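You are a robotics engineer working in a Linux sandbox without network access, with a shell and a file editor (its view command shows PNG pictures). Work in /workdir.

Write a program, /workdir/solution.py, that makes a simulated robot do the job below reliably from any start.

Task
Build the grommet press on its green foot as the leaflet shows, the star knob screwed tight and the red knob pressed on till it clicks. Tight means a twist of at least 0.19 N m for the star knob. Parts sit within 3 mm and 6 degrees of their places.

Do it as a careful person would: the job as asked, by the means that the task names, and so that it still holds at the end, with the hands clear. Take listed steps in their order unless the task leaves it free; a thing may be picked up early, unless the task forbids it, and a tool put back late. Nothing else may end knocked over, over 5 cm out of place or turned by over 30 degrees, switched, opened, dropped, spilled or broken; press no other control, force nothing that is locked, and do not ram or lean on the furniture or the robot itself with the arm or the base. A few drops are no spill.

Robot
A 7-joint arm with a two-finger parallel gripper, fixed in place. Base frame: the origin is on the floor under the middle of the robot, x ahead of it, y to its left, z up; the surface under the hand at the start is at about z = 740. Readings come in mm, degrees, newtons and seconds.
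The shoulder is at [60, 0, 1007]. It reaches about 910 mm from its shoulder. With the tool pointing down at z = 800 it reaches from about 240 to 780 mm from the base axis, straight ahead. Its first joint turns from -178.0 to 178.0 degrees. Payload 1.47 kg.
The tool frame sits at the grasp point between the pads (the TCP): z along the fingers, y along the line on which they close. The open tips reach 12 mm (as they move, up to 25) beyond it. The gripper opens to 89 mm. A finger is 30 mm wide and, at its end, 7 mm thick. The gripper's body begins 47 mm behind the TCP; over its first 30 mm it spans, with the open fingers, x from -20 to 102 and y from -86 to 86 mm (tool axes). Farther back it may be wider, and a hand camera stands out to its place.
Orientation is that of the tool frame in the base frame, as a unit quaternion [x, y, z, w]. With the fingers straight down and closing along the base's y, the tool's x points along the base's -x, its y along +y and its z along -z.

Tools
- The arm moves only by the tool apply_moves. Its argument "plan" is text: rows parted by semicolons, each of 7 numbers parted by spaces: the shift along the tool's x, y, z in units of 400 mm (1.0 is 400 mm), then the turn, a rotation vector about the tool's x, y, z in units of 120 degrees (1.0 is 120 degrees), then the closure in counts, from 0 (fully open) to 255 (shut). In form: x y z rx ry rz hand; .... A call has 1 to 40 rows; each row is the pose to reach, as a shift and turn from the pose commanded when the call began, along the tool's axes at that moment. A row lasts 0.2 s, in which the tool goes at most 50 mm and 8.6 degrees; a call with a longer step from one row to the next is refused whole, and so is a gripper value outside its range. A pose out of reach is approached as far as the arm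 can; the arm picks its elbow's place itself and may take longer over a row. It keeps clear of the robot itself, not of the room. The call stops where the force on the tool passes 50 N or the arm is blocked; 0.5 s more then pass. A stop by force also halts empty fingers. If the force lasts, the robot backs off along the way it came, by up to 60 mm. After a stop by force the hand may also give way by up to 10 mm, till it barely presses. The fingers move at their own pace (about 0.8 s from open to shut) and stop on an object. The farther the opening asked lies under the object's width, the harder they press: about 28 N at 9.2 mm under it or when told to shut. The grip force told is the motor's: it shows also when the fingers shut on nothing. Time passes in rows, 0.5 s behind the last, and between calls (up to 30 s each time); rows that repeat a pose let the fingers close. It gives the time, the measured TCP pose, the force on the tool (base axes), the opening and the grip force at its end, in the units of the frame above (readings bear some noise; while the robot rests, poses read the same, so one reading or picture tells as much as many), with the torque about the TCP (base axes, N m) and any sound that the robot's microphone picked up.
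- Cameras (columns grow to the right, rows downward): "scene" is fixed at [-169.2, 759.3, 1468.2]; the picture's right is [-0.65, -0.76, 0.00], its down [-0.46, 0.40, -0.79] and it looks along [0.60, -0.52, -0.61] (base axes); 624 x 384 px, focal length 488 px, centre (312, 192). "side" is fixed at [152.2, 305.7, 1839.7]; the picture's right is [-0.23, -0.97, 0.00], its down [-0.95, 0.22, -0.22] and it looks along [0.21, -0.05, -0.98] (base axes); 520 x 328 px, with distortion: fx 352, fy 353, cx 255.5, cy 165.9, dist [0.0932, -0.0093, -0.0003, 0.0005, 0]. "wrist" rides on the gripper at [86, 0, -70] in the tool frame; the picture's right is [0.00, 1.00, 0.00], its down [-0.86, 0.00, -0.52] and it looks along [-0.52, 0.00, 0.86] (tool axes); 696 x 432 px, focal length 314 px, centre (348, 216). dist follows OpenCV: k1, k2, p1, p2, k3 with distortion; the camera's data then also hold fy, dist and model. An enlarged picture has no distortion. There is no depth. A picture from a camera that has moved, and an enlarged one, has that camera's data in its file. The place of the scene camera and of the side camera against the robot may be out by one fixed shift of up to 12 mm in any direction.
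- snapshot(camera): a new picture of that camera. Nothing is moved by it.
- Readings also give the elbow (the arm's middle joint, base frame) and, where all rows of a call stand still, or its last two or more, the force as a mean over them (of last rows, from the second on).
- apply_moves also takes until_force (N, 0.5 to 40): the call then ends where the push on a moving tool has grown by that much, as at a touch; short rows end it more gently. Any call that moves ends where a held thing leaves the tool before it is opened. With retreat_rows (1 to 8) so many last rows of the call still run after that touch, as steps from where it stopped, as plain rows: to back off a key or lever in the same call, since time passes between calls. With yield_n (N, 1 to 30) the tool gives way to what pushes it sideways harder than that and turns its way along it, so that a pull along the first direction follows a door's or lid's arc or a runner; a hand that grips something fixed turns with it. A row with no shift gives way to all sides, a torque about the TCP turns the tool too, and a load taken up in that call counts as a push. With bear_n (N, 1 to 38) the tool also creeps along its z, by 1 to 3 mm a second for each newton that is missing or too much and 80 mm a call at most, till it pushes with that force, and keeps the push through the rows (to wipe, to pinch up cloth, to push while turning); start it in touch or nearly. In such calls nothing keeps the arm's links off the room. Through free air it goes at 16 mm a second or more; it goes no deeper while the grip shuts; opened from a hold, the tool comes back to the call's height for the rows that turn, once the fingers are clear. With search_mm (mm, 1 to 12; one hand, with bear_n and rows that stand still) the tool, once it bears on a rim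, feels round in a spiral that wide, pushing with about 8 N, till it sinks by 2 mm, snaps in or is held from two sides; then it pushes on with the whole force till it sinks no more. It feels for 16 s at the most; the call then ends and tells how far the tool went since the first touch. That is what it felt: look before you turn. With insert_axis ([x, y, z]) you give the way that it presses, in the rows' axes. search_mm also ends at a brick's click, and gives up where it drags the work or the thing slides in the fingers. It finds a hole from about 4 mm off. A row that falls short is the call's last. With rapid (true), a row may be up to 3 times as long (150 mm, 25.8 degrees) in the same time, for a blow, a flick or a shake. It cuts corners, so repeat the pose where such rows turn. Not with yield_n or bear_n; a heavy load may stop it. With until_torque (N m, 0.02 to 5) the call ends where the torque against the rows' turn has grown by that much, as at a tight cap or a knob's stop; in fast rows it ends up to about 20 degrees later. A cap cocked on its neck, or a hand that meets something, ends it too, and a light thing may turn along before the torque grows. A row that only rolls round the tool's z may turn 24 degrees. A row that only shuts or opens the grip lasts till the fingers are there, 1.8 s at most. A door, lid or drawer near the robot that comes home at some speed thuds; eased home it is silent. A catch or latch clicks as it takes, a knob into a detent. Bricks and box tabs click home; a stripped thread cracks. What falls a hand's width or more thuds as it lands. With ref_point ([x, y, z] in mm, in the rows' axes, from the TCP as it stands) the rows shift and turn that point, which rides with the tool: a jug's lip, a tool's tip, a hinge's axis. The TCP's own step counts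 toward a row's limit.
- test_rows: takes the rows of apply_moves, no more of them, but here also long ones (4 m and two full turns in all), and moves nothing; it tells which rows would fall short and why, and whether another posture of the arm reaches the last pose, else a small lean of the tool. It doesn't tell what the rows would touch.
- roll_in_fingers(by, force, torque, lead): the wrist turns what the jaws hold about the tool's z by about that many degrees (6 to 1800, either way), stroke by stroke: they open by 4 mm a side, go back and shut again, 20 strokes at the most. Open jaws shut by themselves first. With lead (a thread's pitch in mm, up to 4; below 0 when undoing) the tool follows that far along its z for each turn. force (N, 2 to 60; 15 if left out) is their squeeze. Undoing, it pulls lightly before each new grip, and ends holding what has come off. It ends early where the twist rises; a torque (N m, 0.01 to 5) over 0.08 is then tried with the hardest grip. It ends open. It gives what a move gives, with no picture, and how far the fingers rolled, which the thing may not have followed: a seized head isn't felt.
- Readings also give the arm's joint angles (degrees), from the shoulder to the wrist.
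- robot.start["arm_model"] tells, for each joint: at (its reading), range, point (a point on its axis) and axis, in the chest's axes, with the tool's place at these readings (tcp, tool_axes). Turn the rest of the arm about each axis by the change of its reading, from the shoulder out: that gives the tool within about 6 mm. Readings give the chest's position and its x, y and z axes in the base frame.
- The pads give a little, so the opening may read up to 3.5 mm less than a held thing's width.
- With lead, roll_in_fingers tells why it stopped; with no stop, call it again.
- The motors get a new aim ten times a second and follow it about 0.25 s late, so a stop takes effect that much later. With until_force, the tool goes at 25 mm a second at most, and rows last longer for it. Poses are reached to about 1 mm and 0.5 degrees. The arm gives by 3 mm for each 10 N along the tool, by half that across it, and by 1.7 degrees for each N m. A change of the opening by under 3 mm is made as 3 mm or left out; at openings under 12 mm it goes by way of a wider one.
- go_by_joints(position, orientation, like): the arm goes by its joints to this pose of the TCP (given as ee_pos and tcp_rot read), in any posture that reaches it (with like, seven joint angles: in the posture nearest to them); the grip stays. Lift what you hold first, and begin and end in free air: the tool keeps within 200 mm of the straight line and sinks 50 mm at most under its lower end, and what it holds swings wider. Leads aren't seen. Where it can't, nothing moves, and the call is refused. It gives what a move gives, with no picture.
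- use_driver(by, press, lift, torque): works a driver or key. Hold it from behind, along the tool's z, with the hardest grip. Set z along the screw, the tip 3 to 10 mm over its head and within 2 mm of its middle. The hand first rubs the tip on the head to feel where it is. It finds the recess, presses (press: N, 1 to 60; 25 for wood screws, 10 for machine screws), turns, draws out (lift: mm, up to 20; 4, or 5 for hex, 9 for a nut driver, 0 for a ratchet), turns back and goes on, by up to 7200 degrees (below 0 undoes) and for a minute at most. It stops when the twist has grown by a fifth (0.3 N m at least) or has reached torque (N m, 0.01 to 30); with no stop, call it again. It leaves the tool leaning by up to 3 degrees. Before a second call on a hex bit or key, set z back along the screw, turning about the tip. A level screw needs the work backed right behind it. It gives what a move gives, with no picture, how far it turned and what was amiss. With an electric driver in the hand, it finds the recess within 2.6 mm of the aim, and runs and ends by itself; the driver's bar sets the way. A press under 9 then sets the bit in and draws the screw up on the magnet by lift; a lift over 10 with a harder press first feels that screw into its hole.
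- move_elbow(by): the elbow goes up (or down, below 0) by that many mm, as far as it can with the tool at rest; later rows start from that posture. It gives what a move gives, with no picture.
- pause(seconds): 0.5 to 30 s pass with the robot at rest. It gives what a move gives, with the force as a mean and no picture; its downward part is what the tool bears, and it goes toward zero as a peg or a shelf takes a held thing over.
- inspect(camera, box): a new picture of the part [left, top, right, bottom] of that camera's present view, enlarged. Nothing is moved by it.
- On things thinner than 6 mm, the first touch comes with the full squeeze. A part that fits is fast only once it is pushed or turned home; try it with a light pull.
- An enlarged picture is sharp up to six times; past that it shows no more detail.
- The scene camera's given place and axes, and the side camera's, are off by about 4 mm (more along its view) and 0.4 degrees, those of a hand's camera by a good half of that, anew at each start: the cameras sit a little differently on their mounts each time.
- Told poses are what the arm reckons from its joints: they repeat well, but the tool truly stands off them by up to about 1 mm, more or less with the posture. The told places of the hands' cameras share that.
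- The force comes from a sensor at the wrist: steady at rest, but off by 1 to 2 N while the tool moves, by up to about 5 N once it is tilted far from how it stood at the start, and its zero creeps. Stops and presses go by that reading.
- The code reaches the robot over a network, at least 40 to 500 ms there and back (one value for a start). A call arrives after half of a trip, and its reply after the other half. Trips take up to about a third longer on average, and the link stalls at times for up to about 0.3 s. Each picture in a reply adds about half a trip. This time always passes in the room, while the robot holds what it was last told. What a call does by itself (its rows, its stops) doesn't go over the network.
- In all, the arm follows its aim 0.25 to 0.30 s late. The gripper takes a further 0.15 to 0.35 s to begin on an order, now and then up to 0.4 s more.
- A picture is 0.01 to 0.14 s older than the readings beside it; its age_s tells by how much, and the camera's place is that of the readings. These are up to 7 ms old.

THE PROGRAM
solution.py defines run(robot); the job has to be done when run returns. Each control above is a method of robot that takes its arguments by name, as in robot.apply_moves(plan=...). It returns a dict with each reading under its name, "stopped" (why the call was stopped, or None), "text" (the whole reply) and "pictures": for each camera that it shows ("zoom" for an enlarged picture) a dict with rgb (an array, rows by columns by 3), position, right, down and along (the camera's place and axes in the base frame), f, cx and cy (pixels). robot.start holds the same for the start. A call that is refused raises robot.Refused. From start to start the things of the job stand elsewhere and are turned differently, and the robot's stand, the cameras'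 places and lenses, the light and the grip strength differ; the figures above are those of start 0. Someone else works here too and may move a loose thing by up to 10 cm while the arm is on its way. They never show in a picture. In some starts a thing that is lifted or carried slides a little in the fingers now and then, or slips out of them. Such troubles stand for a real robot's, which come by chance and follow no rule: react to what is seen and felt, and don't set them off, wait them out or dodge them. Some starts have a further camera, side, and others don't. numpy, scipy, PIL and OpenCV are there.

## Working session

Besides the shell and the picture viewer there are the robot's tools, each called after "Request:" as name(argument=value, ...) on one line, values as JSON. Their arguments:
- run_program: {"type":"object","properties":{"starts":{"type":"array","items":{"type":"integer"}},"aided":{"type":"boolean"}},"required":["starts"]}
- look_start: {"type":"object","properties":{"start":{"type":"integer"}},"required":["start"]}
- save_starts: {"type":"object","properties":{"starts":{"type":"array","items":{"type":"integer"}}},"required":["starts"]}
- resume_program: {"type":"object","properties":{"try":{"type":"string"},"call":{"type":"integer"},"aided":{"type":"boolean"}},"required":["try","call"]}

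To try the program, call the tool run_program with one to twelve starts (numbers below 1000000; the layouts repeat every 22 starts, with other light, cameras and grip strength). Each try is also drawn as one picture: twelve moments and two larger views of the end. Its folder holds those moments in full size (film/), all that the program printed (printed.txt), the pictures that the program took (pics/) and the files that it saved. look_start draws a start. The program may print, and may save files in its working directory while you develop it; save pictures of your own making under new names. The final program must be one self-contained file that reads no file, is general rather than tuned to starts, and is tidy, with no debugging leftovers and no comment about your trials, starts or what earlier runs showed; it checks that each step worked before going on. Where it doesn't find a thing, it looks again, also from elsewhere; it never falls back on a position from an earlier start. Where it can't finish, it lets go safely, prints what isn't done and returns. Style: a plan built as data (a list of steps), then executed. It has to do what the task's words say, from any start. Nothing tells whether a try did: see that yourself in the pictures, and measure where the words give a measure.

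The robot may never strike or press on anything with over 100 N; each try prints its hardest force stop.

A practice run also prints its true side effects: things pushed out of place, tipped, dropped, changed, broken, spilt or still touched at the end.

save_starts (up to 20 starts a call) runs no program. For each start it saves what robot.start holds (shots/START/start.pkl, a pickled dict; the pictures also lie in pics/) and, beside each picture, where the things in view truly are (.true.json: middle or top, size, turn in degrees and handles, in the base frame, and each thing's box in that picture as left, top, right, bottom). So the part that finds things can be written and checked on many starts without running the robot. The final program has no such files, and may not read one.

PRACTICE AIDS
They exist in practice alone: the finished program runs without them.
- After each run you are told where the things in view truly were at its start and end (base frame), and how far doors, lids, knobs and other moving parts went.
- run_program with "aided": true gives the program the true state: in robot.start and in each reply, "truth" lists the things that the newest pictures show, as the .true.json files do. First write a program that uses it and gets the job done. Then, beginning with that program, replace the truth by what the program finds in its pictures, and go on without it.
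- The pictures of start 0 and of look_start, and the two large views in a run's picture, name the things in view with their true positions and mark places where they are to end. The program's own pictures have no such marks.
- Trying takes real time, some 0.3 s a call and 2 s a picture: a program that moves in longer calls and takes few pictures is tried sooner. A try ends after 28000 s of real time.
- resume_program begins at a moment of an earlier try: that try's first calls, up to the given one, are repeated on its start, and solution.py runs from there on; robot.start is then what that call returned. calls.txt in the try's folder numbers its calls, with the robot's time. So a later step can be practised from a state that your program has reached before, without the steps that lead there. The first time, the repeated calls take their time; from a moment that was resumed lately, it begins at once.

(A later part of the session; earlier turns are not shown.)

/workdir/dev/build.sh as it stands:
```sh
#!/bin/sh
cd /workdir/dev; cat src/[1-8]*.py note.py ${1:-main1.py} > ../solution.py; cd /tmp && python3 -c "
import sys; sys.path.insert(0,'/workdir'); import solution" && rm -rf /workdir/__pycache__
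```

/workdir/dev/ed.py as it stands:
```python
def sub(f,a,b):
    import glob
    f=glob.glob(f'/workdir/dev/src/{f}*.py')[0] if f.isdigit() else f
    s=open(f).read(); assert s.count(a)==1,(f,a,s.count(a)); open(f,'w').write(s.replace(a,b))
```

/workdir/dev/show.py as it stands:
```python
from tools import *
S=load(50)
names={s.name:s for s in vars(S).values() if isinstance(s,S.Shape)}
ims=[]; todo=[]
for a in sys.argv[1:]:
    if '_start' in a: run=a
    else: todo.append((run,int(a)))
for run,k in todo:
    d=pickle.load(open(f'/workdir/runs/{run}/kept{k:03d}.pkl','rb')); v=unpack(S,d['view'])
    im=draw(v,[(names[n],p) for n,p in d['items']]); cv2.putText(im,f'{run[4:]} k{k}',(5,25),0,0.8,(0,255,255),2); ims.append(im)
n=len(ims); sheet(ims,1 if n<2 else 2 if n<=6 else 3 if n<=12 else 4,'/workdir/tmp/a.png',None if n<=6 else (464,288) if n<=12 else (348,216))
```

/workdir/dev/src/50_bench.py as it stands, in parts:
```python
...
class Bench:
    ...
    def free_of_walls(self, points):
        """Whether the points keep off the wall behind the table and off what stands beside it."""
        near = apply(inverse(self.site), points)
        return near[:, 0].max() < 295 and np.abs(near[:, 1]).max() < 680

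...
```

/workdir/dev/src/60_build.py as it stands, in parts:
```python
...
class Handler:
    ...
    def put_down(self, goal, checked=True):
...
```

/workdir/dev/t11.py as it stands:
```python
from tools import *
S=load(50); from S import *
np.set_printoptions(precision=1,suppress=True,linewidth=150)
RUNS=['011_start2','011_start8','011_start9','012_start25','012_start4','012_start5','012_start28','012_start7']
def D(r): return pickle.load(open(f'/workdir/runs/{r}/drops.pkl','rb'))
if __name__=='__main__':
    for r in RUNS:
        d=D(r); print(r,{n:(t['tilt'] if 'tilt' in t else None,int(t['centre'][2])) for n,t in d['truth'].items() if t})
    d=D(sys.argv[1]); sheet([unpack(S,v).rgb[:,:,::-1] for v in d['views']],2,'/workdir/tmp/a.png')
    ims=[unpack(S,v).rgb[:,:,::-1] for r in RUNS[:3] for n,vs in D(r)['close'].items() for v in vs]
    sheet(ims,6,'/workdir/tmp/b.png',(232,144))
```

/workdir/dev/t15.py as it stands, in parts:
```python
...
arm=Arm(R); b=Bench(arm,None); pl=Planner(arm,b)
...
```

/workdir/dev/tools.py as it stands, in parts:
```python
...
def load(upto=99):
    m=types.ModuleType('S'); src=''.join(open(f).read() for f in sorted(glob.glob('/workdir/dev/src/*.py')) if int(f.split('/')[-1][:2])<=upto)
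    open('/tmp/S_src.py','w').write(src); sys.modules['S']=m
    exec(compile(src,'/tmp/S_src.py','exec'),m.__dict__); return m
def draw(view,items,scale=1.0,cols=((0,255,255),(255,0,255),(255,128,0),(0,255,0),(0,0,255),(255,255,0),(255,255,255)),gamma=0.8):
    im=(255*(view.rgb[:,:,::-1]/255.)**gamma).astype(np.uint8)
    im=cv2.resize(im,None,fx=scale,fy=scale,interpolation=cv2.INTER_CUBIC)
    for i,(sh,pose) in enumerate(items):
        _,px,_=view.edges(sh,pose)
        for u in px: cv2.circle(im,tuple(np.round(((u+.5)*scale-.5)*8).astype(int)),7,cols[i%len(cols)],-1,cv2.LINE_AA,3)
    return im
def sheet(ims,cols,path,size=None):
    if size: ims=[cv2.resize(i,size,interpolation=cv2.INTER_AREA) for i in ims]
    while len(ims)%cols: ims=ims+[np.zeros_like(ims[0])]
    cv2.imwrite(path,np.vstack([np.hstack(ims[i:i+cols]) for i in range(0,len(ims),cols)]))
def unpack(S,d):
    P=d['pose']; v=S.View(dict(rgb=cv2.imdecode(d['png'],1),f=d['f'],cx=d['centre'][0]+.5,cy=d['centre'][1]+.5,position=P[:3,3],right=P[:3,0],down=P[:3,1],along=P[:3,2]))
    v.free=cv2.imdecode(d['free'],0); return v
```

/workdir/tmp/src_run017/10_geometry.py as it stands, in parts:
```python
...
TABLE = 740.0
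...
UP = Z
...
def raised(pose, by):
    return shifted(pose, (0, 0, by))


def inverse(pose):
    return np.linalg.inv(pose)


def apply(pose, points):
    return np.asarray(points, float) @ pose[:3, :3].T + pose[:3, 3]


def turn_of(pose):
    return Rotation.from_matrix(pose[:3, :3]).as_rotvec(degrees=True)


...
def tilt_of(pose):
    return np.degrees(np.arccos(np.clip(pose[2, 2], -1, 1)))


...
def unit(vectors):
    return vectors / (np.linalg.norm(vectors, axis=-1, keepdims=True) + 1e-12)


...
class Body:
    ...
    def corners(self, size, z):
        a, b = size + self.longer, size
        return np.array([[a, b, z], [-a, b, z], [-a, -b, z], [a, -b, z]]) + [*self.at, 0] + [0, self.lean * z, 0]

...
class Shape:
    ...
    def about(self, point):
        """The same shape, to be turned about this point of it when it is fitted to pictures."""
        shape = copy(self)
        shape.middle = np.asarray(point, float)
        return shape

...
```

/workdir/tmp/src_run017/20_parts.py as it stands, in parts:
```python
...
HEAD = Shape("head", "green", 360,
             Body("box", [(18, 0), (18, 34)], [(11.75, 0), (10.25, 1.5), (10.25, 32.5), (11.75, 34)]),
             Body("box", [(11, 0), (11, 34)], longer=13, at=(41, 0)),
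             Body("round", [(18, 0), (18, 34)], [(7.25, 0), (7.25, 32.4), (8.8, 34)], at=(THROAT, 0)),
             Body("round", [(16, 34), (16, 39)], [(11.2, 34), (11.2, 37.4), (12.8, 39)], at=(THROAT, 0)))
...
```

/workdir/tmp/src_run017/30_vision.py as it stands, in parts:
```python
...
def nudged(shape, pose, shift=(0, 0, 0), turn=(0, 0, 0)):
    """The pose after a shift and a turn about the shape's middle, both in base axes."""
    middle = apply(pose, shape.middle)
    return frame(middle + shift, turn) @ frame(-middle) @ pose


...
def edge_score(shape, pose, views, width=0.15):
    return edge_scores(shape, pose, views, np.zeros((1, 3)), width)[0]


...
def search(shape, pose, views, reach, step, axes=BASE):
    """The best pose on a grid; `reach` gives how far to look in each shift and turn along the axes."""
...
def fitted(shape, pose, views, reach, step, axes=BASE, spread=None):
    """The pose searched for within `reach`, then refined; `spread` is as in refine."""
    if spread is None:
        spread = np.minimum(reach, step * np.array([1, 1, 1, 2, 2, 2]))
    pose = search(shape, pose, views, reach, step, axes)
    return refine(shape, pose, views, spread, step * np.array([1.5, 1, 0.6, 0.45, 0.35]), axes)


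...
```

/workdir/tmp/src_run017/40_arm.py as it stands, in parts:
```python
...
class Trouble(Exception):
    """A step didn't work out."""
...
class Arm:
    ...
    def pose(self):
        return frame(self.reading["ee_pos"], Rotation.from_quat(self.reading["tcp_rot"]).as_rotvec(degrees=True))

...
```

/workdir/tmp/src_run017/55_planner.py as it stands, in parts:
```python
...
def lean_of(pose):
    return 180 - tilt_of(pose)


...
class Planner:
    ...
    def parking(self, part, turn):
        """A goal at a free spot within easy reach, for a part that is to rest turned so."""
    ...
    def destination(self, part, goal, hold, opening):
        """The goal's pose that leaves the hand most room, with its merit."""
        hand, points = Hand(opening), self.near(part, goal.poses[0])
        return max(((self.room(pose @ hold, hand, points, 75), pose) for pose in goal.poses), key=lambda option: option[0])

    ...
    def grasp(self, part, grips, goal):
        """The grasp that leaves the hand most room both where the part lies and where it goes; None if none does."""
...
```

Request:
run_program(starts=[0,6,9,11])

```text
start 0: the program ran to its end; ended at 771 s after 259 calls; force stops 0; side effects: none; picture: runs/017_start0/film.png
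truly, at the start (base frame, mm): brass die middle [521.0, 407.0, 776.0], turned -98.0 degrees; square riser middle [589.0, 91.0, 772.0], turned 113.0 degrees; press head middle [583.0, -85.0, 759.0], turned 104.0 degrees; return spring middle [350.0, 275.0, 755.0], turned -145.0 degrees; steel ram middle [529.0, 466.0, 796.0], turned -98.0 degrees; star knob middle [434.0, 106.0, 752.0], turned 88.0 degrees; palm knob middle [356.0, 577.0, 756.0], turned -90.0 degrees
truly, at the end (base frame, mm): brass die middle [520.0, 270.0, 772.0], turned -90.0 degrees; square riser middle [520.0, 190.0, 788.0], turned 179.0 degrees; press head middle [520.0, 230.0, 839.0], turned -91.0 degrees; return spring middle [521.0, 270.0, 868.0], turned -164.0 degrees; steel ram middle [521.0, 271.0, 852.0], turned -104.0 degrees; star knob middle [520.0, 190.0, 866.0], turned 33.0 degrees; palm knob middle [521.0, 271.0, 906.0], turned -120.0 degrees; leaflet middle [732.0, 298.0, 873.0], turned -90.0 degrees; die holder middle [525.0, 436.0, 758.0], turned -98.0 degrees
The die is fitted.
Trouble: the part slipped out of the fingers.
The riser is fitted.
Trouble: the head didn't go on.
The head is fitted.
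The star knob is fitted.
The spring is fitted.
The ram is fitted.
The red knob is fitted.
The press is built.

start 6: the program ran to its end; ended at 784 s after 302 calls; force stops 0; side effects: none; picture: runs/017_start6/film.png
truly, at the start (base frame, mm): brass die middle [458.0, 414.0, 776.0], turned -77.0 degrees; square riser middle [588.0, 257.0, 772.0], turned 98.0 degrees; press head middle [673.0, -67.0, 759.0], turned -156.0 degrees; return spring middle [500.0, 571.0, 755.0], turned 32.0 degrees; steel ram middle [445.0, 473.0, 796.0], turned -77.0 degrees; star knob middle [544.0, 55.0, 752.0], turned 64.0 degrees; palm knob middle [343.0, 437.0, 756.0], turned -149.0 degrees
truly, at the end (base frame, mm): brass die middle [520.0, 270.0, 772.0], turned -105.0 degrees; square riser middle [520.0, 190.0, 788.0], turned 90.0 degrees; press head middle [521.0, 230.0, 839.0], turned -91.0 degrees; return spring middle [522.0, 271.0, 868.0], turned 18.0 degrees; steel ram middle [521.0, 271.0, 852.0], turned -105.0 degrees; star knob middle [520.0, 190.0, 866.0], turned 92.0 degrees; palm knob middle [521.0, 271.0, 906.0], turned -180.0 degrees; leaflet middle [744.0, 280.0, 873.0], turned -90.0 degrees; die holder middle [451.0, 443.0, 758.0], turned -77.0 degrees; light switch rocker middle [834.0, 300.0, 1193.0], turned to 7.0 degrees (shut -7.0, open 7.0)
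truly, parts that move: light switch rocker turns from -7 (shut) to 7 (open) degrees: 7 at the start, 7 to 7 on the way, 7 at the end
The die is fitted.
Trouble: the part slipped out of the fingers.
Trouble: the part slipped out of the fingers.
The riser is fitted.
The head is fitted.
The star knob is fitted.
The spring is fitted.
The ram is fitted.
The red knob is fitted.
The press is built.

start 9: the program ran to its end; ended at 605 s after 220 calls; force stops 0; side effects: none; picture: runs/017_start9/film.png
truly, at the start (base frame, mm): brass die middle [636.0, 271.0, 776.0], turned -63.0 degrees; square riser middle [479.0, 8.0, 772.0], turned 119.0 degrees; press head middle [623.0, -148.0, 759.0], turned -142.0 degrees; return spring middle [493.0, 265.0, 755.0], turned -71.0 degrees; steel ram middle [609.0, 325.0, 796.0], turned -63.0 degrees; star knob middle [517.0, -128.0, 752.0], turned -125.0 degrees; palm knob middle [460.0, 103.0, 756.0], turned -125.0 degrees
truly, at the end (base frame, mm): brass die middle [570.0, 170.0, 772.0], turned 31.0 degrees; square riser middle [570.0, 90.0, 788.0], turned 179.0 degrees; press head middle [571.0, 130.0, 839.0], turned -91.0 degrees; return spring middle [572.0, 170.0, 868.0], turned -93.0 degrees; steel ram middle [572.0, 170.0, 852.0], turned -75.0 degrees; star knob middle [570.0, 90.0, 866.0], turned -88.0 degrees; palm knob middle [572.0, 171.0, 906.0], turned -169.0 degrees; die holder middle [622.0, 298.0, 758.0], turned -63.0 degrees; leaflet middle [794.0, 180.0, 873.0], turned -90.0 degrees
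The die is fitted.
The riser is fitted.
Trouble: the head isn't where it was seen.
The head is fitted.
The star knob is fitted.
The spring is fitted.
The ram is fitted.
The red knob is fitted.
The press is built.

start 11: the program ran to its end; ended at 559 s after 216 calls; force stops 0; side effects: none; picture: runs/017_start11/film.png
truly, at the start (base frame, mm): brass die middle [673.0, 347.0, 776.0], turned -96.0 degrees; square riser middle [496.0, 128.0, 772.0], turned -41.0 degrees; press head middle [621.0, -52.0, 759.0], turned 168.0 degrees; return spring middle [458.0, 540.0, 755.0], turned 30.0 degrees; steel ram middle [679.0, 406.0, 796.0], turned -96.0 degrees; star knob middle [456.0, -88.0, 752.0], turned -52.0 degrees; palm knob middle [459.0, 242.0, 756.0], turned -102.0 degrees
truly, at the end (base frame, mm): brass die middle [620.0, 220.0, 772.0], turned -91.0 degrees; square riser middle [620.0, 140.0, 788.0], turned -90.0 degrees; press head middle [620.0, 180.0, 839.0], turned -91.0 degrees; return spring middle [622.0, 220.0, 868.0], turned -12.0 degrees; steel ram middle [621.0, 220.0, 852.0], turned -121.0 degrees; star knob middle [620.0, 140.0, 866.0], turned -27.0 degrees; palm knob middle [621.0, 221.0, 906.0], turned -118.0 degrees; leaflet middle [827.0, 215.0, 873.0], turned -90.0 degrees; die holder middle [676.0, 377.0, 758.0], turned -96.0 degrees; light switch rocker middle [935.0, 250.0, 1193.0], turned to 7.0 degrees (shut -7.0, open 7.0)
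truly, parts that move: light switch rocker turns from -7 (shut) to 7 (open) degrees: 7 at the start, 7 to 7 on the way, 7 at the end
The die is fitted.
The riser is fitted.
The head is fitted.
The star knob is fitted.
Trouble: the spring isn't where it was seen.
The spring is fitted.
The ram is fitted.
The red knob is fitted.
The press is built.
```

```bash
cd /workdir; cp -r dev/src tmp/src_run017; cd runs; cut -c1-210 017_start0/log.txt | sed -n '14,60p'; grep -h "click\|seated" 017_start*/log.txt | cut -c1-130
```

```text
in hand die [[-0.03  0.49 -0.05 -0.04] [-0.03  0.49 -0.05 -0.04] [ 3.15  0.15 -3.54  4.49]] [0.82 0.82 0.54] k2
target foot [ 0.17  0.01 -0.09] -0.03 0.71 k3
inserted [-0.06  0.26 -0.24] [-0.03  0.04  0.06] t=106 at [520.6 270.8 799.4] F [-3.1 -2.3  7.6] T [0.06 0.05 0.  ] op 21.5 gf 28 j [ 24  25   7 113  -4  42 -27]  None
seated die [ 0.11  0.06 -0.41] [-0.01  0.02  0.  ] 0.83 k4
== riser t=116 at [519.8 270.2 970.7] F [ 0.2 -0.1  0.2] T [0.   0.01 0.  ] op 34.5 gf 0 j [ 23  12   8 102  -2  66 -29]
grasp riser 13.71 roll -77.24 lean 0.00 0.00 to tilt 0.00 hold [ 0.    0.   72.85] width 32 50 slack 183.74
measure riser [589.95  91.28 739.88] 22.89 moved [-0.07 -0.58 -0.12] score 0.80 k5
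measure riser [589.96  91.27 739.91] 22.91 moved [ 0.01 -0.01  0.03] score 0.84 k6
width 32.00 miss [-0.51 -0.15  0.36] [-0.13 -0.19 -0.19] t=130 at [589.9  91.8 812.4] F [ 0.11 -0.2  -0.13] T [0.01 0.03 0.  ] op 32.0 gf 28 j [ 19  25 -10 112   6  44  72]
in hand riser [[ 0.21 -0.1   0.11 -0.17] [ 0.21 -0.1   0.11 -0.17] [ 0.65 -0.13 -0.3  -0.05]] [0.86 0.86 0.86] k7
target foot [ 0.05  0.06 -0.  ] -0.01 0.69 k8
TROUBLE the part slipped out of the fingers t=144 at [521.3 190.3 894.9] F [-0.1 -0.5  1.3] T [0.04 0.02 0.  ] op 0.0 gf 23 j [ 23  10  -1 117   0  53  22]
sighting riser [520.77 190.85 788.46] tilt 0.07 score 0.69 [k9 k10]
== riser t=192 at [535.  210.5 974.7] F [ 0.6 -0.6 -0.1] T [0.07 0.09 0.  ] op 88.8 gf 0 j [ 19   9   5 104  -1  66 -28]
== head t=192 at [535.  210.5 974.7] F [ 0.6 -0.6 -0.1] T [0.07 0.09 0.  ] op 88.8 gf 0 j [ 19   9   5 104  -1  66 -28]
grasp head 26.23 roll -66.76 lean 0.00 0.00 to tilt 0.00 hold [41.    0.   31.35] width 22 40 slack 192.00
measure head [574.35 -46.18 739.86] -75.96 moved [-1.36 -0.32 -0.14] score 0.75 k11
measure head [574.36 -46.39 739.72] -75.98 moved [ 0.01 -0.21 -0.15] score 0.73 k12
width 22.00 miss [-0.04  0.29  0.17] [ 0.09 -0.07  0.22] t=210 at [584.  -86.2 770.9] F [ 0.36 -0.19  0.05] T [0.03 0.11 0.01] op 22.0 gf 28 j [  7  29 -17 114  14  39  58]
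in hand head [[ 0.01 -0.54  0.1   0.07] [-0.1   0.06 -8.69  0.08] [ -2.39   0.08 -13.05 -14.94]] [0.15 0.24 0.46] k13
target foot [-0.22 -0.07  0.01] -0.07 0.65 k14
inserted [ 0.92  1.19 43.99] [0.23 0.01 0.07] t=231 at [519.4 221.5 906.5] F [ 0.3 -0.8 -2.6] T [0.04 0.04 0.01] op 22.0 gf 28 j [  8   8  13 120  16  48 -80] stopped in row 4: the force on the tool  None
inserted [-1.55  1.2  10.01] [ 0.34  0.24 -0.16] t=234 at [519.6 219.2 872.4] F [ 2.5 -1.3 -2.4] T [-0.09 -0.08  0.06] op 22.0 gf 28 j [  8  12  13 122  16  43 -80] stopped in row 10: the force on the tool None
inserted [-1.44  1.15  9.83] [ 0.36  0.09 -0.24] t=235 at [519.7 219.2 872.3] F [ 2.5 -2.3 -1.6] T [-0.09 -0.06  0.1 ] op 22.0 gf 28 j [  8  12  13 122  17  43 -81] stopped in row 3: the force on the tool  None
groped [-1.39  0.88  9.14] stopped in row 3: it sank and bears again, or is held from two sides; the commanded pose is now the measured one
inserted [-1.39  0.58  9.14] [ 0.09 -0.66 -0.11] t=243 at [520.  218.7 872. ] F [ 0.5 -0.5 -2.6] T [0.03 0.07 0.02] op 22.0 gf 28 j [  7  11  14 122  18  43 -82] stopped in row 3: the force on the tool  None
groped [-0.83  0.64  8.52] None
inserted [-0.37  0.73  8.07] [ 0.01 -0.42 -0.12] t=262 at [519.8 219.9 870.8] F [ 1.1 -0.6 -2.3] T [0.08 0.06 0.01] op 22.0 gf 28 j [  7  12  14 122  17  42 -81] stopped in row 3: the force on the tool  None
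groped [-0.57  0.88  7.69] None
TROUBLE the head didn't go on t=280 at [520.5 220.  870.2] F [ 0.79 -0.83  5.23] T [ 0.11 -0.02  0.53] op 22.0 gf 27 j [  7  12  14 122  16  42 -79]
put down head True [-3.47  7.03 13.16] [529.85 -69.58 760.03] t=293 at [517.  -62.8 796.2] F [ 0.6  0.1 -2.3] T [-0.02  0.13 -0.01] op 22.0 gf 28 j [ -4  10  -3 143  11  14 -16]
sighting head [520.63 231.06 838.35] tilt 0.03 score 0.19 [k15 k16]
finds head [1.30 1.27 1.05 1.03] [[528.21 -62.49 759.5 ] [556.68 -60.38 759.5 ] [496.92 -55.48 758.01]]
sighting head [527.11 -62.55 759.58] tilt 0.00 score 0.73 [k17 k18]
== head t=378 at [594.9 -34.9 974.5] F [ 0.2 -0.3 -0.1] T [ 0.04  0.04 -0.01] op 88.8 gf 0 j [ -7  12   3 100  -1  67 -26]
grasp head 26.26 roll 6.01 lean 0.00 0.00 to tilt 0.00 hold [41.    0.   31.35] width 22 40 slack 252.17
measure head [487.19 -61.48 739.83] -1.61 moved [-0.02 -0.04 -0.25] score 0.75 k19
measure head [486.99 -61.69 739.72] -1.61 moved [-0.2  -0.21 -0.12] score 0.74 k20
width 22.00 miss [ 0.02 -0.15 -0.03] [-0.23 -0.23 -0.  ] t=406 at [528.  -62.7 771.1] F [ 0.29 -0.04  0.2 ] T [0.01 0.11 0.01] op 22.0 gf 28 j [ -7  20  -1 128   0  33  -6]
in hand head [[0.37 0.53 0.14 0.07] [0.37 0.53 0.14 0.07] [ 0.71  0.41 -0.17 -0.13]] [0.69 0.69 0.68] k21
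target foot [-0. -0.  0.] 0.00 0.00 k22
inserted [-0.    0.12 -0.28] [ 0.03  0.36 -0.12] t=422 at [520.1 232.  850.7] F [-1.9 -1.2  4. ] T [-0.14  0.14 -0.08] op 22.0 gf 27 j [  9  18  20 115  -9  48 -57]  None
seated head [ 0.58 -0.27 -0.46] [0.08 0.11 0.04] 0.65 k23
== star knob t=433 at [519.6 231.8 970.5] F [0.3 0.1 0. ] T [-0.04  0.04  0.01] op 34.5 gf 0 j [  7   9  21 106  -4  65 -61]
grasp star knob 26.21 roll 73.57 lean 0.00 0.00 to tilt 0.00 hold [ 0.    0.   30.54] width 37.50 55.50 slack 199.88
measure star knob [435.23 105.98 739.97] 27.91 moved [ 0.08  0.29 -0.03] score 0.79 k24
measure star knob [435.29 106.1  739.99] 27.88 moved [0.05 0.12 0.03] score 0.78 k25
seated die [ 0.11  0.06 -0.41] [-0.01  0.02  0.  ] 0.83 k4
seated head [ 0.58 -0.27 -0.46] [0.08 0.11 0.04] 0.65 k23
seated star knob [-0.   -0.01  0.1 ] [-0.02  0.01  2.75] 0.78 k28
seated spring [-0.05 -0.09 -1.36] [ 0.03  0.03 72.  ] 0.78 k33
seated ram [-0.02 -0.02 -2.11] [ 0.01 -0.07 -0.  ] 0.68 k38
click 28 [0.96 0.68 0.35] t=765 at [522.  271.4 947.2] F [ 0.  -0.4  2.3] T [-0.05  0.1   0.  ] op 0.0 gf 22 j [ 16  14  16 104  -
seated red knob [ 0.26  1.13 -1.58] [-0.04  0.02  0.  ] 0.70 k43
seated die [ 0.69 -0.79 -1.16] [ 0.02 -0.01  0.  ] 0.84 k4
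seated riser [ 0.03 -0.17 -0.67] [ 0.08 -0.03 -0.79] 0.77 k9
seated head [ 0.01 -0.13 -1.15] [ 0.03  0.21 -0.  ] 0.62 k14
seated star knob [ 0.08 -0.05  0.17] [0.02 0.   2.76] 0.57 k19
seated spring [ 0.35  0.55 -2.01] [   0.      0.02 -120.01] 0.79 k29
seated ram [ 0.01 -0.03 -1.84] [ 0.07 -0.07 -0.  ] 0.69 k34
click 28 [ 3.18  1.54 -0.01] t=554 at [623.1 221.9 946.9] F [-1.9 -1.   3.4] T [-0.06  0.09  0.  ] op 0.0 gf 20 j [29 27 -9 84  4 
seated red knob [0.51 0.99 0.13] [-0.06  0.02  0.  ] 0.82 k39
seated die [ 0.66  0.12 -1.12] [ 0.01 -0.02  0.  ] 0.82 k4
seated riser [ 0.78 -0.04 -0.7 ] [0.01 0.04 0.12] 0.75 k27
seated head [ 0.67 -0.4  -0.44] [-0.09  0.16 -0.08] 0.61 k32
seated star knob [ 0.65 -0.37 -0.  ] [0.   0.02 2.19] 0.73 k37
seated spring [ 0.98 -0.11 -1.32] [ 0.01  0.04 -0.02] 0.74 k42
seated ram [-0.82  0.51 -0.89] [-0.07  0.    0.  ] 0.61 k47
click 28 [1.39 1.14 1.43] t=772 at [521.9 273.2 948.3] F [-1.   0.   2.2] T [-0.07 -0.04 -0.03] op 0.0 gf 23 j [ 18  14  14 103  -
click 34 [2.59 2.24 0.23] t=778 at [523.1 274.3 947.1] F [-1.  -0.3  3.2] T [-0.08  0.01 -0.03] op 0.0 gf 23 j [ 18  14  14 103  -
seated red knob [ 0.24  1.04 -1.37] [-0.02 -0.01 -0.  ] 0.66 k52
seated die [ 0.16 -0.97  0.13] [ 0.   -0.03 -0.  ] 0.85 k4
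seated riser [-0.01 -0.65 -0.12] [-0.04  0.02 -0.35] 0.81 k9
seated head [-0.14 -0.03 -0.57] [ 0.02  0.08 -0.02] 0.63 k19
seated star knob [-0.03 -0.08 -0.29] [ 0.02 -0.04  2.07] 0.64 k24
seated spring [ 0.97  0.06 -1.43] [   0.03    0.01 -167.99] 0.71 k29
seated ram [-0.16 -0.66 -2.07] [-0.03 -0.06 -0.  ] 0.61 k34
click 28 [2.69 1.01 2.19] t=594 at [573.3 171.3 949.1] F [-1.4 -0.7  3. ] T [-0.03  0.12 -0.01] op 0.0 gf 22 j [ 12  14   7 103  -
click 34 [3.49 1.21 0.89] t=599 at [574.1 171.5 947.8] F [-1.8 -0.9  3.8] T [-0.05  0.13  0.  ] op 0.0 gf 22 j [ 12  14   7 102  -
seated red knob [ 0.05  1.03 -1.4 ] [-0.03  0.02 -0.  ] 0.64 k39
```

View /workdir/runs/017_start0/film.png

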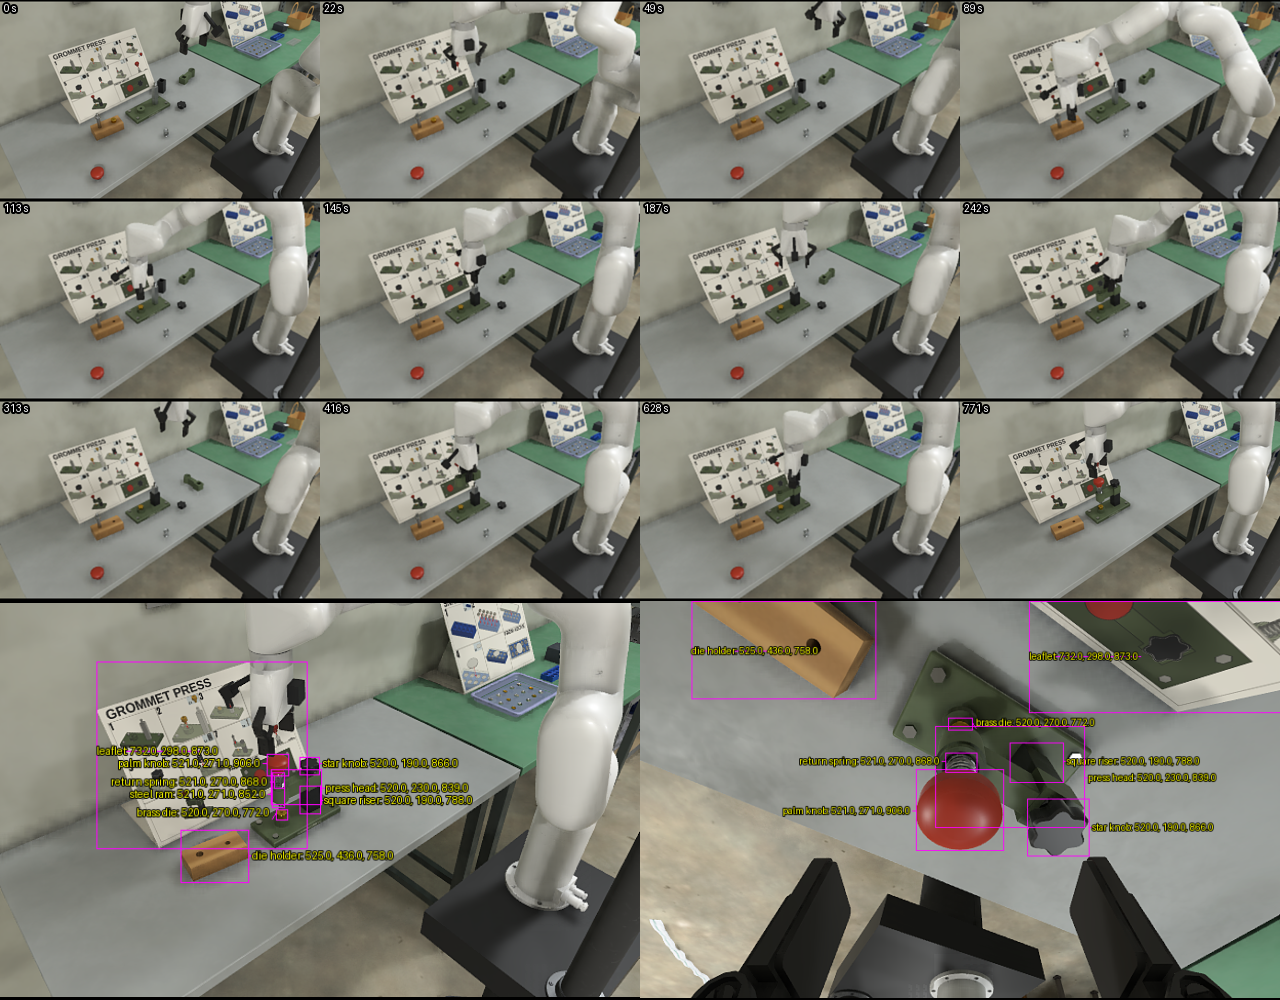

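```bash
cd /workdir/dev; python3 show.py 017_start0 13 21 22 14; cut -c1-200 ../runs/017_start6/log.txt | sed -n '18,62p'
```

```text
== riser t=104 at [521.3 272.  970.3] F [-0.1  0.3 -0.2] T [-0.04 -0.01 -0.01] op 34.5 gf 0 j [ 17  13  15 101  -4  66 -12]
grasp riser 13.72 roll -18.89 lean 0.00 0.00 to tilt 0.00 hold [ 0.    0.   72.85] width 32 50 slack 134.19
measure riser [588.93 258.34 739.84] 7.27 moved [ 0.5   0.87 -0.16] score 0.78 k5
measure riser [588.82 258.25 739.45] 7.29 moved [-0.1  -0.09 -0.39] score 0.78 k6
width 32.00 miss [ 0.14 -0.44  0.2 ] [ 0.11  0.01 -0.05] t=116 at [588.9 258.7 812.1] F [ 0.14  0.45 -0.23] T [0. 0. 0.] op 32.0 gf 28 j [20 33  7 98 -5 49 22]
TROUBLE the part slipped out of the fingers t=119 at [588.  258.6 920.6] F [ 0.2  0.3 -0.7] T [-0.04  0.04  0.  ] op 0.0 gf 23 j [20 25  8 92 -4 64 21]
sighting riser [519.68 191.61 822.53] tilt 0.02 score 0.32 [k7 k8]
finds riser [1.15 1.13 1.09 0.75] [[585.05 264.4  756.  ] [580.11 237.39 772.  ] [819.89 536.06 772.  ]]
sighting riser [579.23 255.39 766.93] tilt 67.13 score 0.55 [k9 k10]
== riser t=176 at [647.6 224.1 975.2] F [ 0.   0.4 -0.5] T [-0.06  0.   -0.01] op 88.8 gf 0 j [27 33 -9 70  5 77 52]
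grasp riser none
grasp riser 5.24 roll 151.04 lean 10.00 57.13 to tilt 0.00 hold [11.05 -0.   47.14] width 32 50 slack 191.52
measure riser [609.1  254.97 754.42] 179.52 moved [ 0.39 -0.29 -0.08] score 0.73 k11
measure riser [608.66 255.14 754.24] 179.50 moved [-0.44  0.17 -0.18] score 0.72 k12
width 32.00 miss [-0.75 -0.09 -0.42] [-0.1  -0.12  0.06] t=225 at [570.2 255.1 783.3] F [-0.45  0.12 -0.25] T [-0.04 -0.04 -0.01] op 32.0 gf 28 j [  12   30   16  113  -24   31 -134]
TROUBLE the part slipped out of the fingers t=228 at [565.2 242.5 893.5] F [-0.5 -0.1 -0.5] T [ 0.   -0.09  0.  ] op 0.0 gf 22 j [   9   16   20  113  -17   44 -134]
sighting riser [519.84 191.62 820.6 ] tilt 0.03 score 0.33 [k13 k14]
finds riser [0.91 0.85 0.84 0.84] [[567.51 235.49 756.  ] [576.58 265.94 756.  ] [814.22 498.04 772.  ]]
sighting riser [556.87 243.32 772.23] tilt 89.81 score 0.71 [k15 k16]
== riser t=279 at [609.7 296.3 974.4] F [-0.3  0.7 -0.2] T [-0.09 -0.05 -0.02] op 88.8 gf 0 j [  6  35  33  72 -19  78 -16]
grasp riser none
grasp riser none
grasp riser 22.20 roll -8.00 lean 0.30 0.19 to tilt 90.00 hold [-12.85   0.    56.04] width 32 50 slack 147.28
measure riser [526.81 233.29 772.1 ] 173.19 moved [ 0.44 -0.35 -0.03] score 0.70 k17
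measure riser [526.94 233.26 771.87] -165.42 moved [ 0.13 -0.03 -0.23] score 0.69 k18
width 32.00 miss [-0.63 -0.77 -0.08] [-0.14 -0.31  0.18] t=299 at [579.6 250.6 784.7] F [ 0.09  0.63 -0.27] T [-0.07  0.06 -0.02] op 32.0 gf 27 j [  5  37  24 101 -19  47  21]
in hand riser [[0.03 0.54 0.05 0.06] [ 0.1   0.47 -4.59  0.18] [ 0.84  0.34 -0.95  5.15]] [0.40 0.43 0.73] k19
put down riser True [ 0.12  0.12 -0.39] [457.66 -93.17 756.  ] t=314 at [457.3 -67.  769.2] F [-0.2  0.4 -0.5] T [-0.07 -0.03 -0.01] op 32.0 gf 27 j [-32  11  22 143 -22  28 -80]
== riser t=324 at [458.4 -67.1 970.2] F [ 0.1  0.6 -0.5] T [-0.08  0.01 -0.02] op 43.9 gf 0 j [ -30  -13   19  129    5   63 -104]
grasp riser none
grasp riser 21.68 roll 78.21 lean 35.00 55.00 to tilt 0.00 hold [15.05  0.   66.54] width 32 50 slack 216.23
measure riser [ 457.71 -124.82  755.6 ] 2.85 moved [ 0.05  0.35 -0.4 ] score 0.83 k20
measure riser [ 457.63 -125.04  755.65] -10.80 moved [-0.08 -0.22  0.05] score 0.80 k21
width 32.00 miss [ 0.07  0.51 -0.23] [ 0.28 -0.01  0.18] t=337 at [458.  -58.3 770.8] F [ 0.04 -0.09 -1.  ] T [-0.09 -0.03  0.01] op 32.0 gf 28 j [-29  19  35 137 -62  54 -34]
in hand riser [[-0.24 -0.6   1.22  0.23] [-0.29 -0.61  0.95  0.21] [-0.69 -0.21 -1.65  0.03]] [0.79 0.79 0.65] k22
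put down riser True [0.95 0.09 1.67] [ 457.57 -118.17  772.  ] t=353 at [ 444.8 -110.7  807.2] F [-1.  -1.8 -0.9] T [ 0.1  -0.2   0.23] op 32.0 gf 28 j [ -28   -1   17  160 -152   35  168]
== riser t=371 at [ 463.4 -117.5 1080. ] F [-0.1  0.5 -0.2] T [-0.07 -0.02 -0.03] op 43.9 gf 0 j [-14 -11  -2 110   0  81   0]
grasp riser 13.72 roll -13.46 lean 0.00 0.00 to tilt 0.00 hold [ 0.    0.   72.85] width 32 50 slack 224.73
measure riser [ 457.7  -118.72  739.7 ] -30.46 moved [ 0.13 -0.54 -0.3 ] score 0.91 k23
measure riser [ 457.51 -118.7   739.59] -30.47 moved [-0.19  0.01 -0.11] score 0.91 k24
width 32.00 miss [ 0.17 -0.68 -0.36] [ 0.19 -0.17  0.38] t=384 at [ 458.  -118.2  812.8] F [-0.09  0.55 -0.4 ] T [-0.09 -0.01 -0.02] op 32.0 gf 28 j [-15   5  -2 140   1  36  14]
in hand riser [[-0.16 -0.37  0.15  0.06] [-0.16 -0.37  0.15  0.06] [-0.65 -0.3   0.6  -0.07]] [0.85 0.85 0.85] k25
target foot [ 0.34  0.14 -0.02] -0.02 0.62 k26
inserted [ 0.53 -0.21 -0.54] [ 0.03 -0.01  0.07] t=401 at [520.6 191.1 828.5] F [-3.5 -0.8  6.4] T [-0.13 -0.07 -0.08] op 32.0 gf 28 j [  5  17  18 120  -7  44  28]  None
seated riser [ 0.78 -0.04 -0.7 ] [0.01 0.04 0.12] 0.75 k27
```

View /workdir/tmp/a.png

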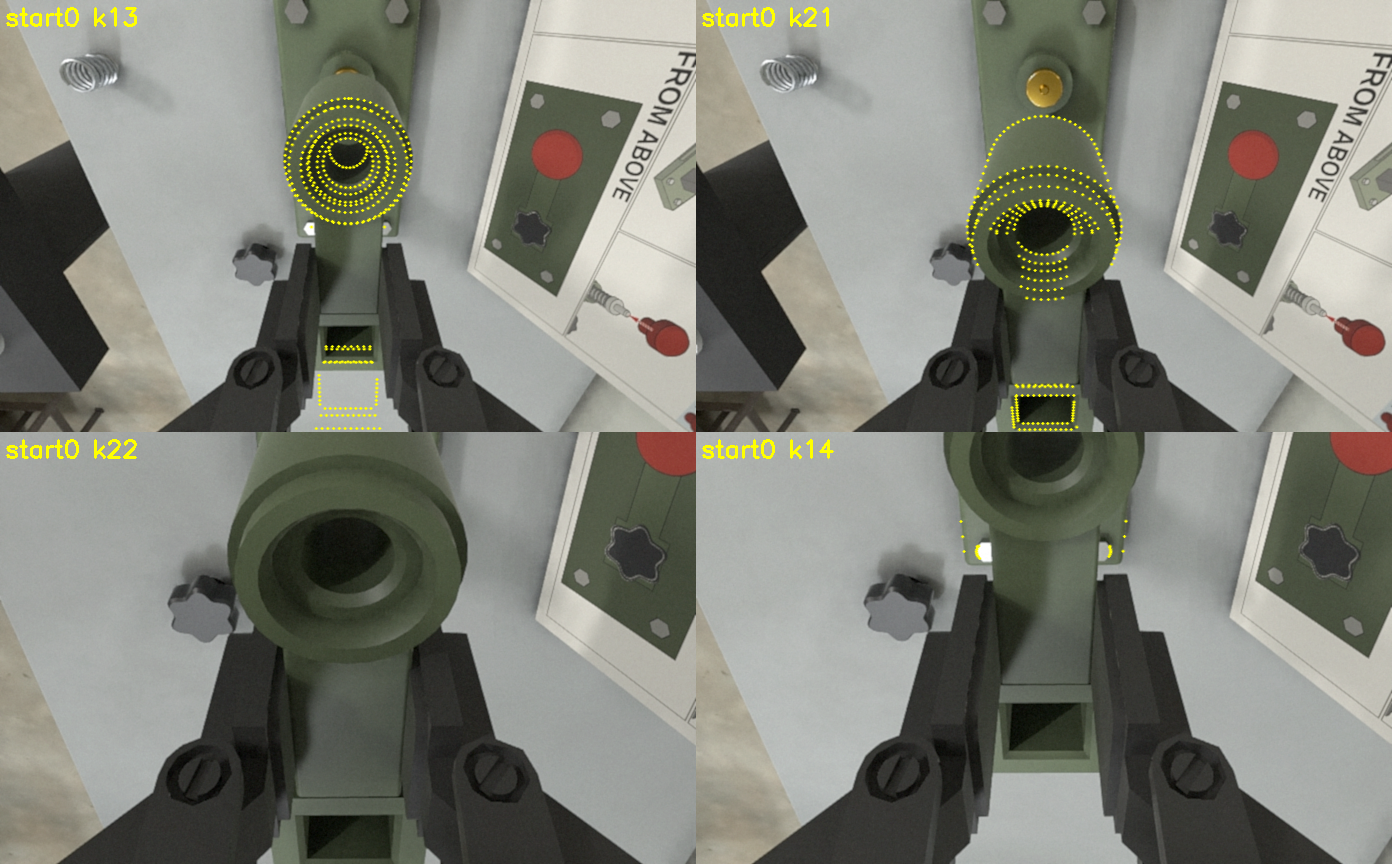

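```bash
cd /workdir/dev; cat > t21.py <<'E'
from t11 import *
import time
d=pickle.load(open('/workdir/runs/017_start0/kept013.pkl','rb')); v=unpack(S,d['view']); p=d['items'][0][1]
ac=unit(v.pose[:3,0]*(X+Y)); axes=np.column_stack([np.cross(ac,UP),ac,UP])
shape=HEAD.about((41,0,13))
p0=nudged(shape,p,axes@[2.39,0,13.05],14.94*ac)
print(tilt_of(p0),edge_score(HEAD,p0,[v]))
for step in (1.2,1.6):
    t0=time.time()
    q=search(shape,raised(p0,-8),[v],(9,0,12,0,48,0),step,axes); q=fitted(shape,q,[v],(2,0.5,2,0,3,0),0.6,axes,(.4,.4,.7,.2,.5,.5))
    print(step,edge_score(HEAD,q,[v]),(apply(q,shape.middle)-apply(p0,shape.middle))@axes,turn_of(q@inverse(p0))@ac,time.time()-t0)
sheet([draw(v,[(HEAD,q)],1.5)],1,'/workdir/tmp/a.png')
E
python3 t21.py
```

```text
0.18066131796358145 0.12021400810673871
1.2 0.5222200590895044 [ 8.4  0.6 -6.1] 29.949008259358653 0.8611299991607666
1.6 0.5581185566267151 [ 7.4  0.6 -5.8] 30.265771782830946 0.6988005638122559
```

```bash
cd /workdir/dev; python3 - <<'E'
from ed import sub
sub('60','''        found = [fitted(shape, pose, [view], (0, 0.5, 1.5, 0, 0, 0), 0.5, axes, spread),
                 fitted(shape, raised(pose, -6), [view], (0, 0.5, 7, 0, 0, 0), 0.5, axes, spread),
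                 fitted(shape, raised(pose, -5), [view], (5, 0, 8, 0, 15, 0), 0.8, axes, spread)]
        scores = [edge_score(part, pose, [view]) for pose in found]
        best = found[np.argmax(scores - np.array([0, 0.03, 0.12]))]
''','''        swung = search(shape, raised(pose, -8), [view], (9, 0, 12, 0, 50, 0), 1.5, axes)
        found = [fitted(shape, pose, [view], (0, 0.5, 1.5, 0, 0, 0), 0.5, axes, spread),
                 fitted(shape, raised(pose, -6), [view], (0, 0.5, 7, 0, 0, 0), 0.5, axes, spread),
                 fitted(shape, raised(pose, -4), [view], (4, 0, 7, 0, 8, 0), 0.7, axes, spread),
                 fitted(shape, swung, [view], (2, 0.5, 2, 0, 3, 0), 0.6, axes, spread)]
        scores = [edge_score(part, pose, [view]) for pose in found]
        best = found[np.argmax(scores - np.array([0, 0.03, 0.12, 0.15]))]
''')
sub('60','''        if max(scores) < 0.3:
            raise Trouble(f"the {part.name} sits askew in the fingers")
        self.grasp = self.grasp._replace(hold=inverse(best) @ tool)
''','''        if max(scores) > 0.35:
            self.grasp = self.grasp._replace(hold=inverse(best) @ tool)
        if max(scores) <= 0.35 or np.linalg.norm(turn_of(best @ inverse(pose))) > 9:
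            raise Trouble(f"the {part.name} sits askew in the fingers")
''')
sub('60','''                self.put_down(self.planner.parking(self.part, turn_of(self.held)), checked=False)
''','''                goal = self.planner.parking(self.part, (0, 0, 0))
                if self.planner.destination(self.part, goal, self.hold, self.loose)[0] < 0:
                    goal = self.planner.parking(self.part, turn_of(self.held))
                self.put_down(goal, checked=False)
''')
sub('55','''        if slack < 4 or roll > self.arm.ROLL_LIMIT or corners[:, 2].min() < TABLE + 1 or not self.bench.free_of_walls(corners):
            return -99.0
''','''        if (slack < 4 or roll > self.arm.ROLL_LIMIT or lean_of(pose) > self.STEEPEST + 1
                or corners[:, 2].min() < TABLE + 1 or not self.bench.free_of_walls(corners)):
            return -99.0
''')
sub('55','''            for lean in leans:
''','''            lever = np.hypot(*(middle - apply(pose, part.middle))[:2])
            for lean in leans:
''')
sub('55','''                                 - first / 20 - goal.fuss * last)''','''                                 - lever / 6 - first / 20 - goal.fuss * last)''')
sub('50','best, found = 0.33, {}','best, found = 0.37, {}')
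E
python3 t15.py ram head riser | cut -c1-150;  ./build.sh exp4.py
```

```text
riser (0, 0, 0)
    grasp riser 13.8 roll -26.8 lean 0.0 0.0 to tilt 0.0 hold [-0.  -0.  72.8] width 32 50 slack 264.4
riser (0, 90, 0)
    grasp riser none
    grasp riser 20.5 roll 48.1 lean 35.0 55.0 to tilt 0.0 hold [15.   0.  50.5] width 32 50 slack 170.8
    0.2s
    grasp riser 13.8 roll -3.9 lean 0.0 0.0 to tilt 0.0 hold [ 0.   0.  72.8] width 32 50 slack 253.4
head (0, 0, 0)
    grasp head 26.0 roll 63.1 lean 0.0 0.0 to tilt 0.0 hold [41.   0.  31.3] width 22 40 slack 267.3
head (0, -90, 0)
    grasp head none
    grasp head 21.2 roll -87.3 lean 60.0 30.0 to tilt 0.0 hold [88.   0.  30.9] width 36 54 slack 218.2
    0.3s
    grasp head 25.9 roll -5.2 lean 0.0 0.0 to tilt 0.0 hold [41.   0.  31.3] width 22 40 slack 261.6
head (90, 0, 0)
    grasp head none
    grasp head none
    grasp head 21.3 roll 48.6 lean 35.0 55.0 to tilt 90.0 hold [50.1 13.  17. ] width 34 52 slack 178.4
    0.3s
    grasp head none
    grasp head 21.2 roll 84.8 lean 55.0 35.0 to tilt 0.0 hold [89.7  0.  30.9] width 36 54 slack 179.6
    0.3s
    grasp head 26.0 roll -5.1 lean 0.0 0.0 to tilt 0.0 hold [41.   0.  31.3] width 22 40 slack 259.4
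head (-90, 0, 0)
    grasp head none
    grasp head none
    grasp head 21.4 roll 48.9 lean 35.0 55.0 to tilt 90.0 hold [ 50.1 -13.   17. ] width 34 52 slack 174.7
    0.3s
    grasp head none
    grasp head 21.2 roll -89.1 lean 55.0 35.0 to tilt 0.0 hold [89.7  0.  30.9] width 36 54 slack 208.2
    0.3s
    grasp head 26.0 roll 1.6 lean 0.0 0.0 to tilt 0.0 hold [41.  -0.  31.3] width 22 40 slack 256.0
head (0, 183.5, 0)
    grasp head none
    grasp head none
    grasp head 15.2 roll 84.9 lean 30.0 56.5 to tilt 90.0 hold [87.   0.   6.5] width 36 54 slack 219.4
    0.9s
    grasp head none
    grasp head 21.4 roll -58.3 lean 55.0 35.0 to tilt 0.0 hold [89.7  0.  30.9] width 36 54 slack 147.5
    0.3s
    grasp head 26.0 roll -3.6 lean 0.0 0.0 to tilt 0.0 hold [41.  -0.  31.3] width 22 40 slack 227.9
ram (0, 0, 0)
    grasp ram 17.9 roll 3.2 lean 0.0 0.0 to tilt 0.0 hold [ 0.   0.  98.2] width 24 42 slack 260.1
ram (0, 86.5, 0)
    grasp ram none
    grasp ram 18.1 roll 51.0 lean 30.0 56.5 to tilt 0.0 hold [-21.3   0.   53.3] width 14 32 slack 196.1
    0.2s
    grasp ram 17.9 roll -1.1 lean 0.0 0.0 to tilt 0.0 hold [ 0.  -0.  98.2] width 24 42 slack 261.9
```

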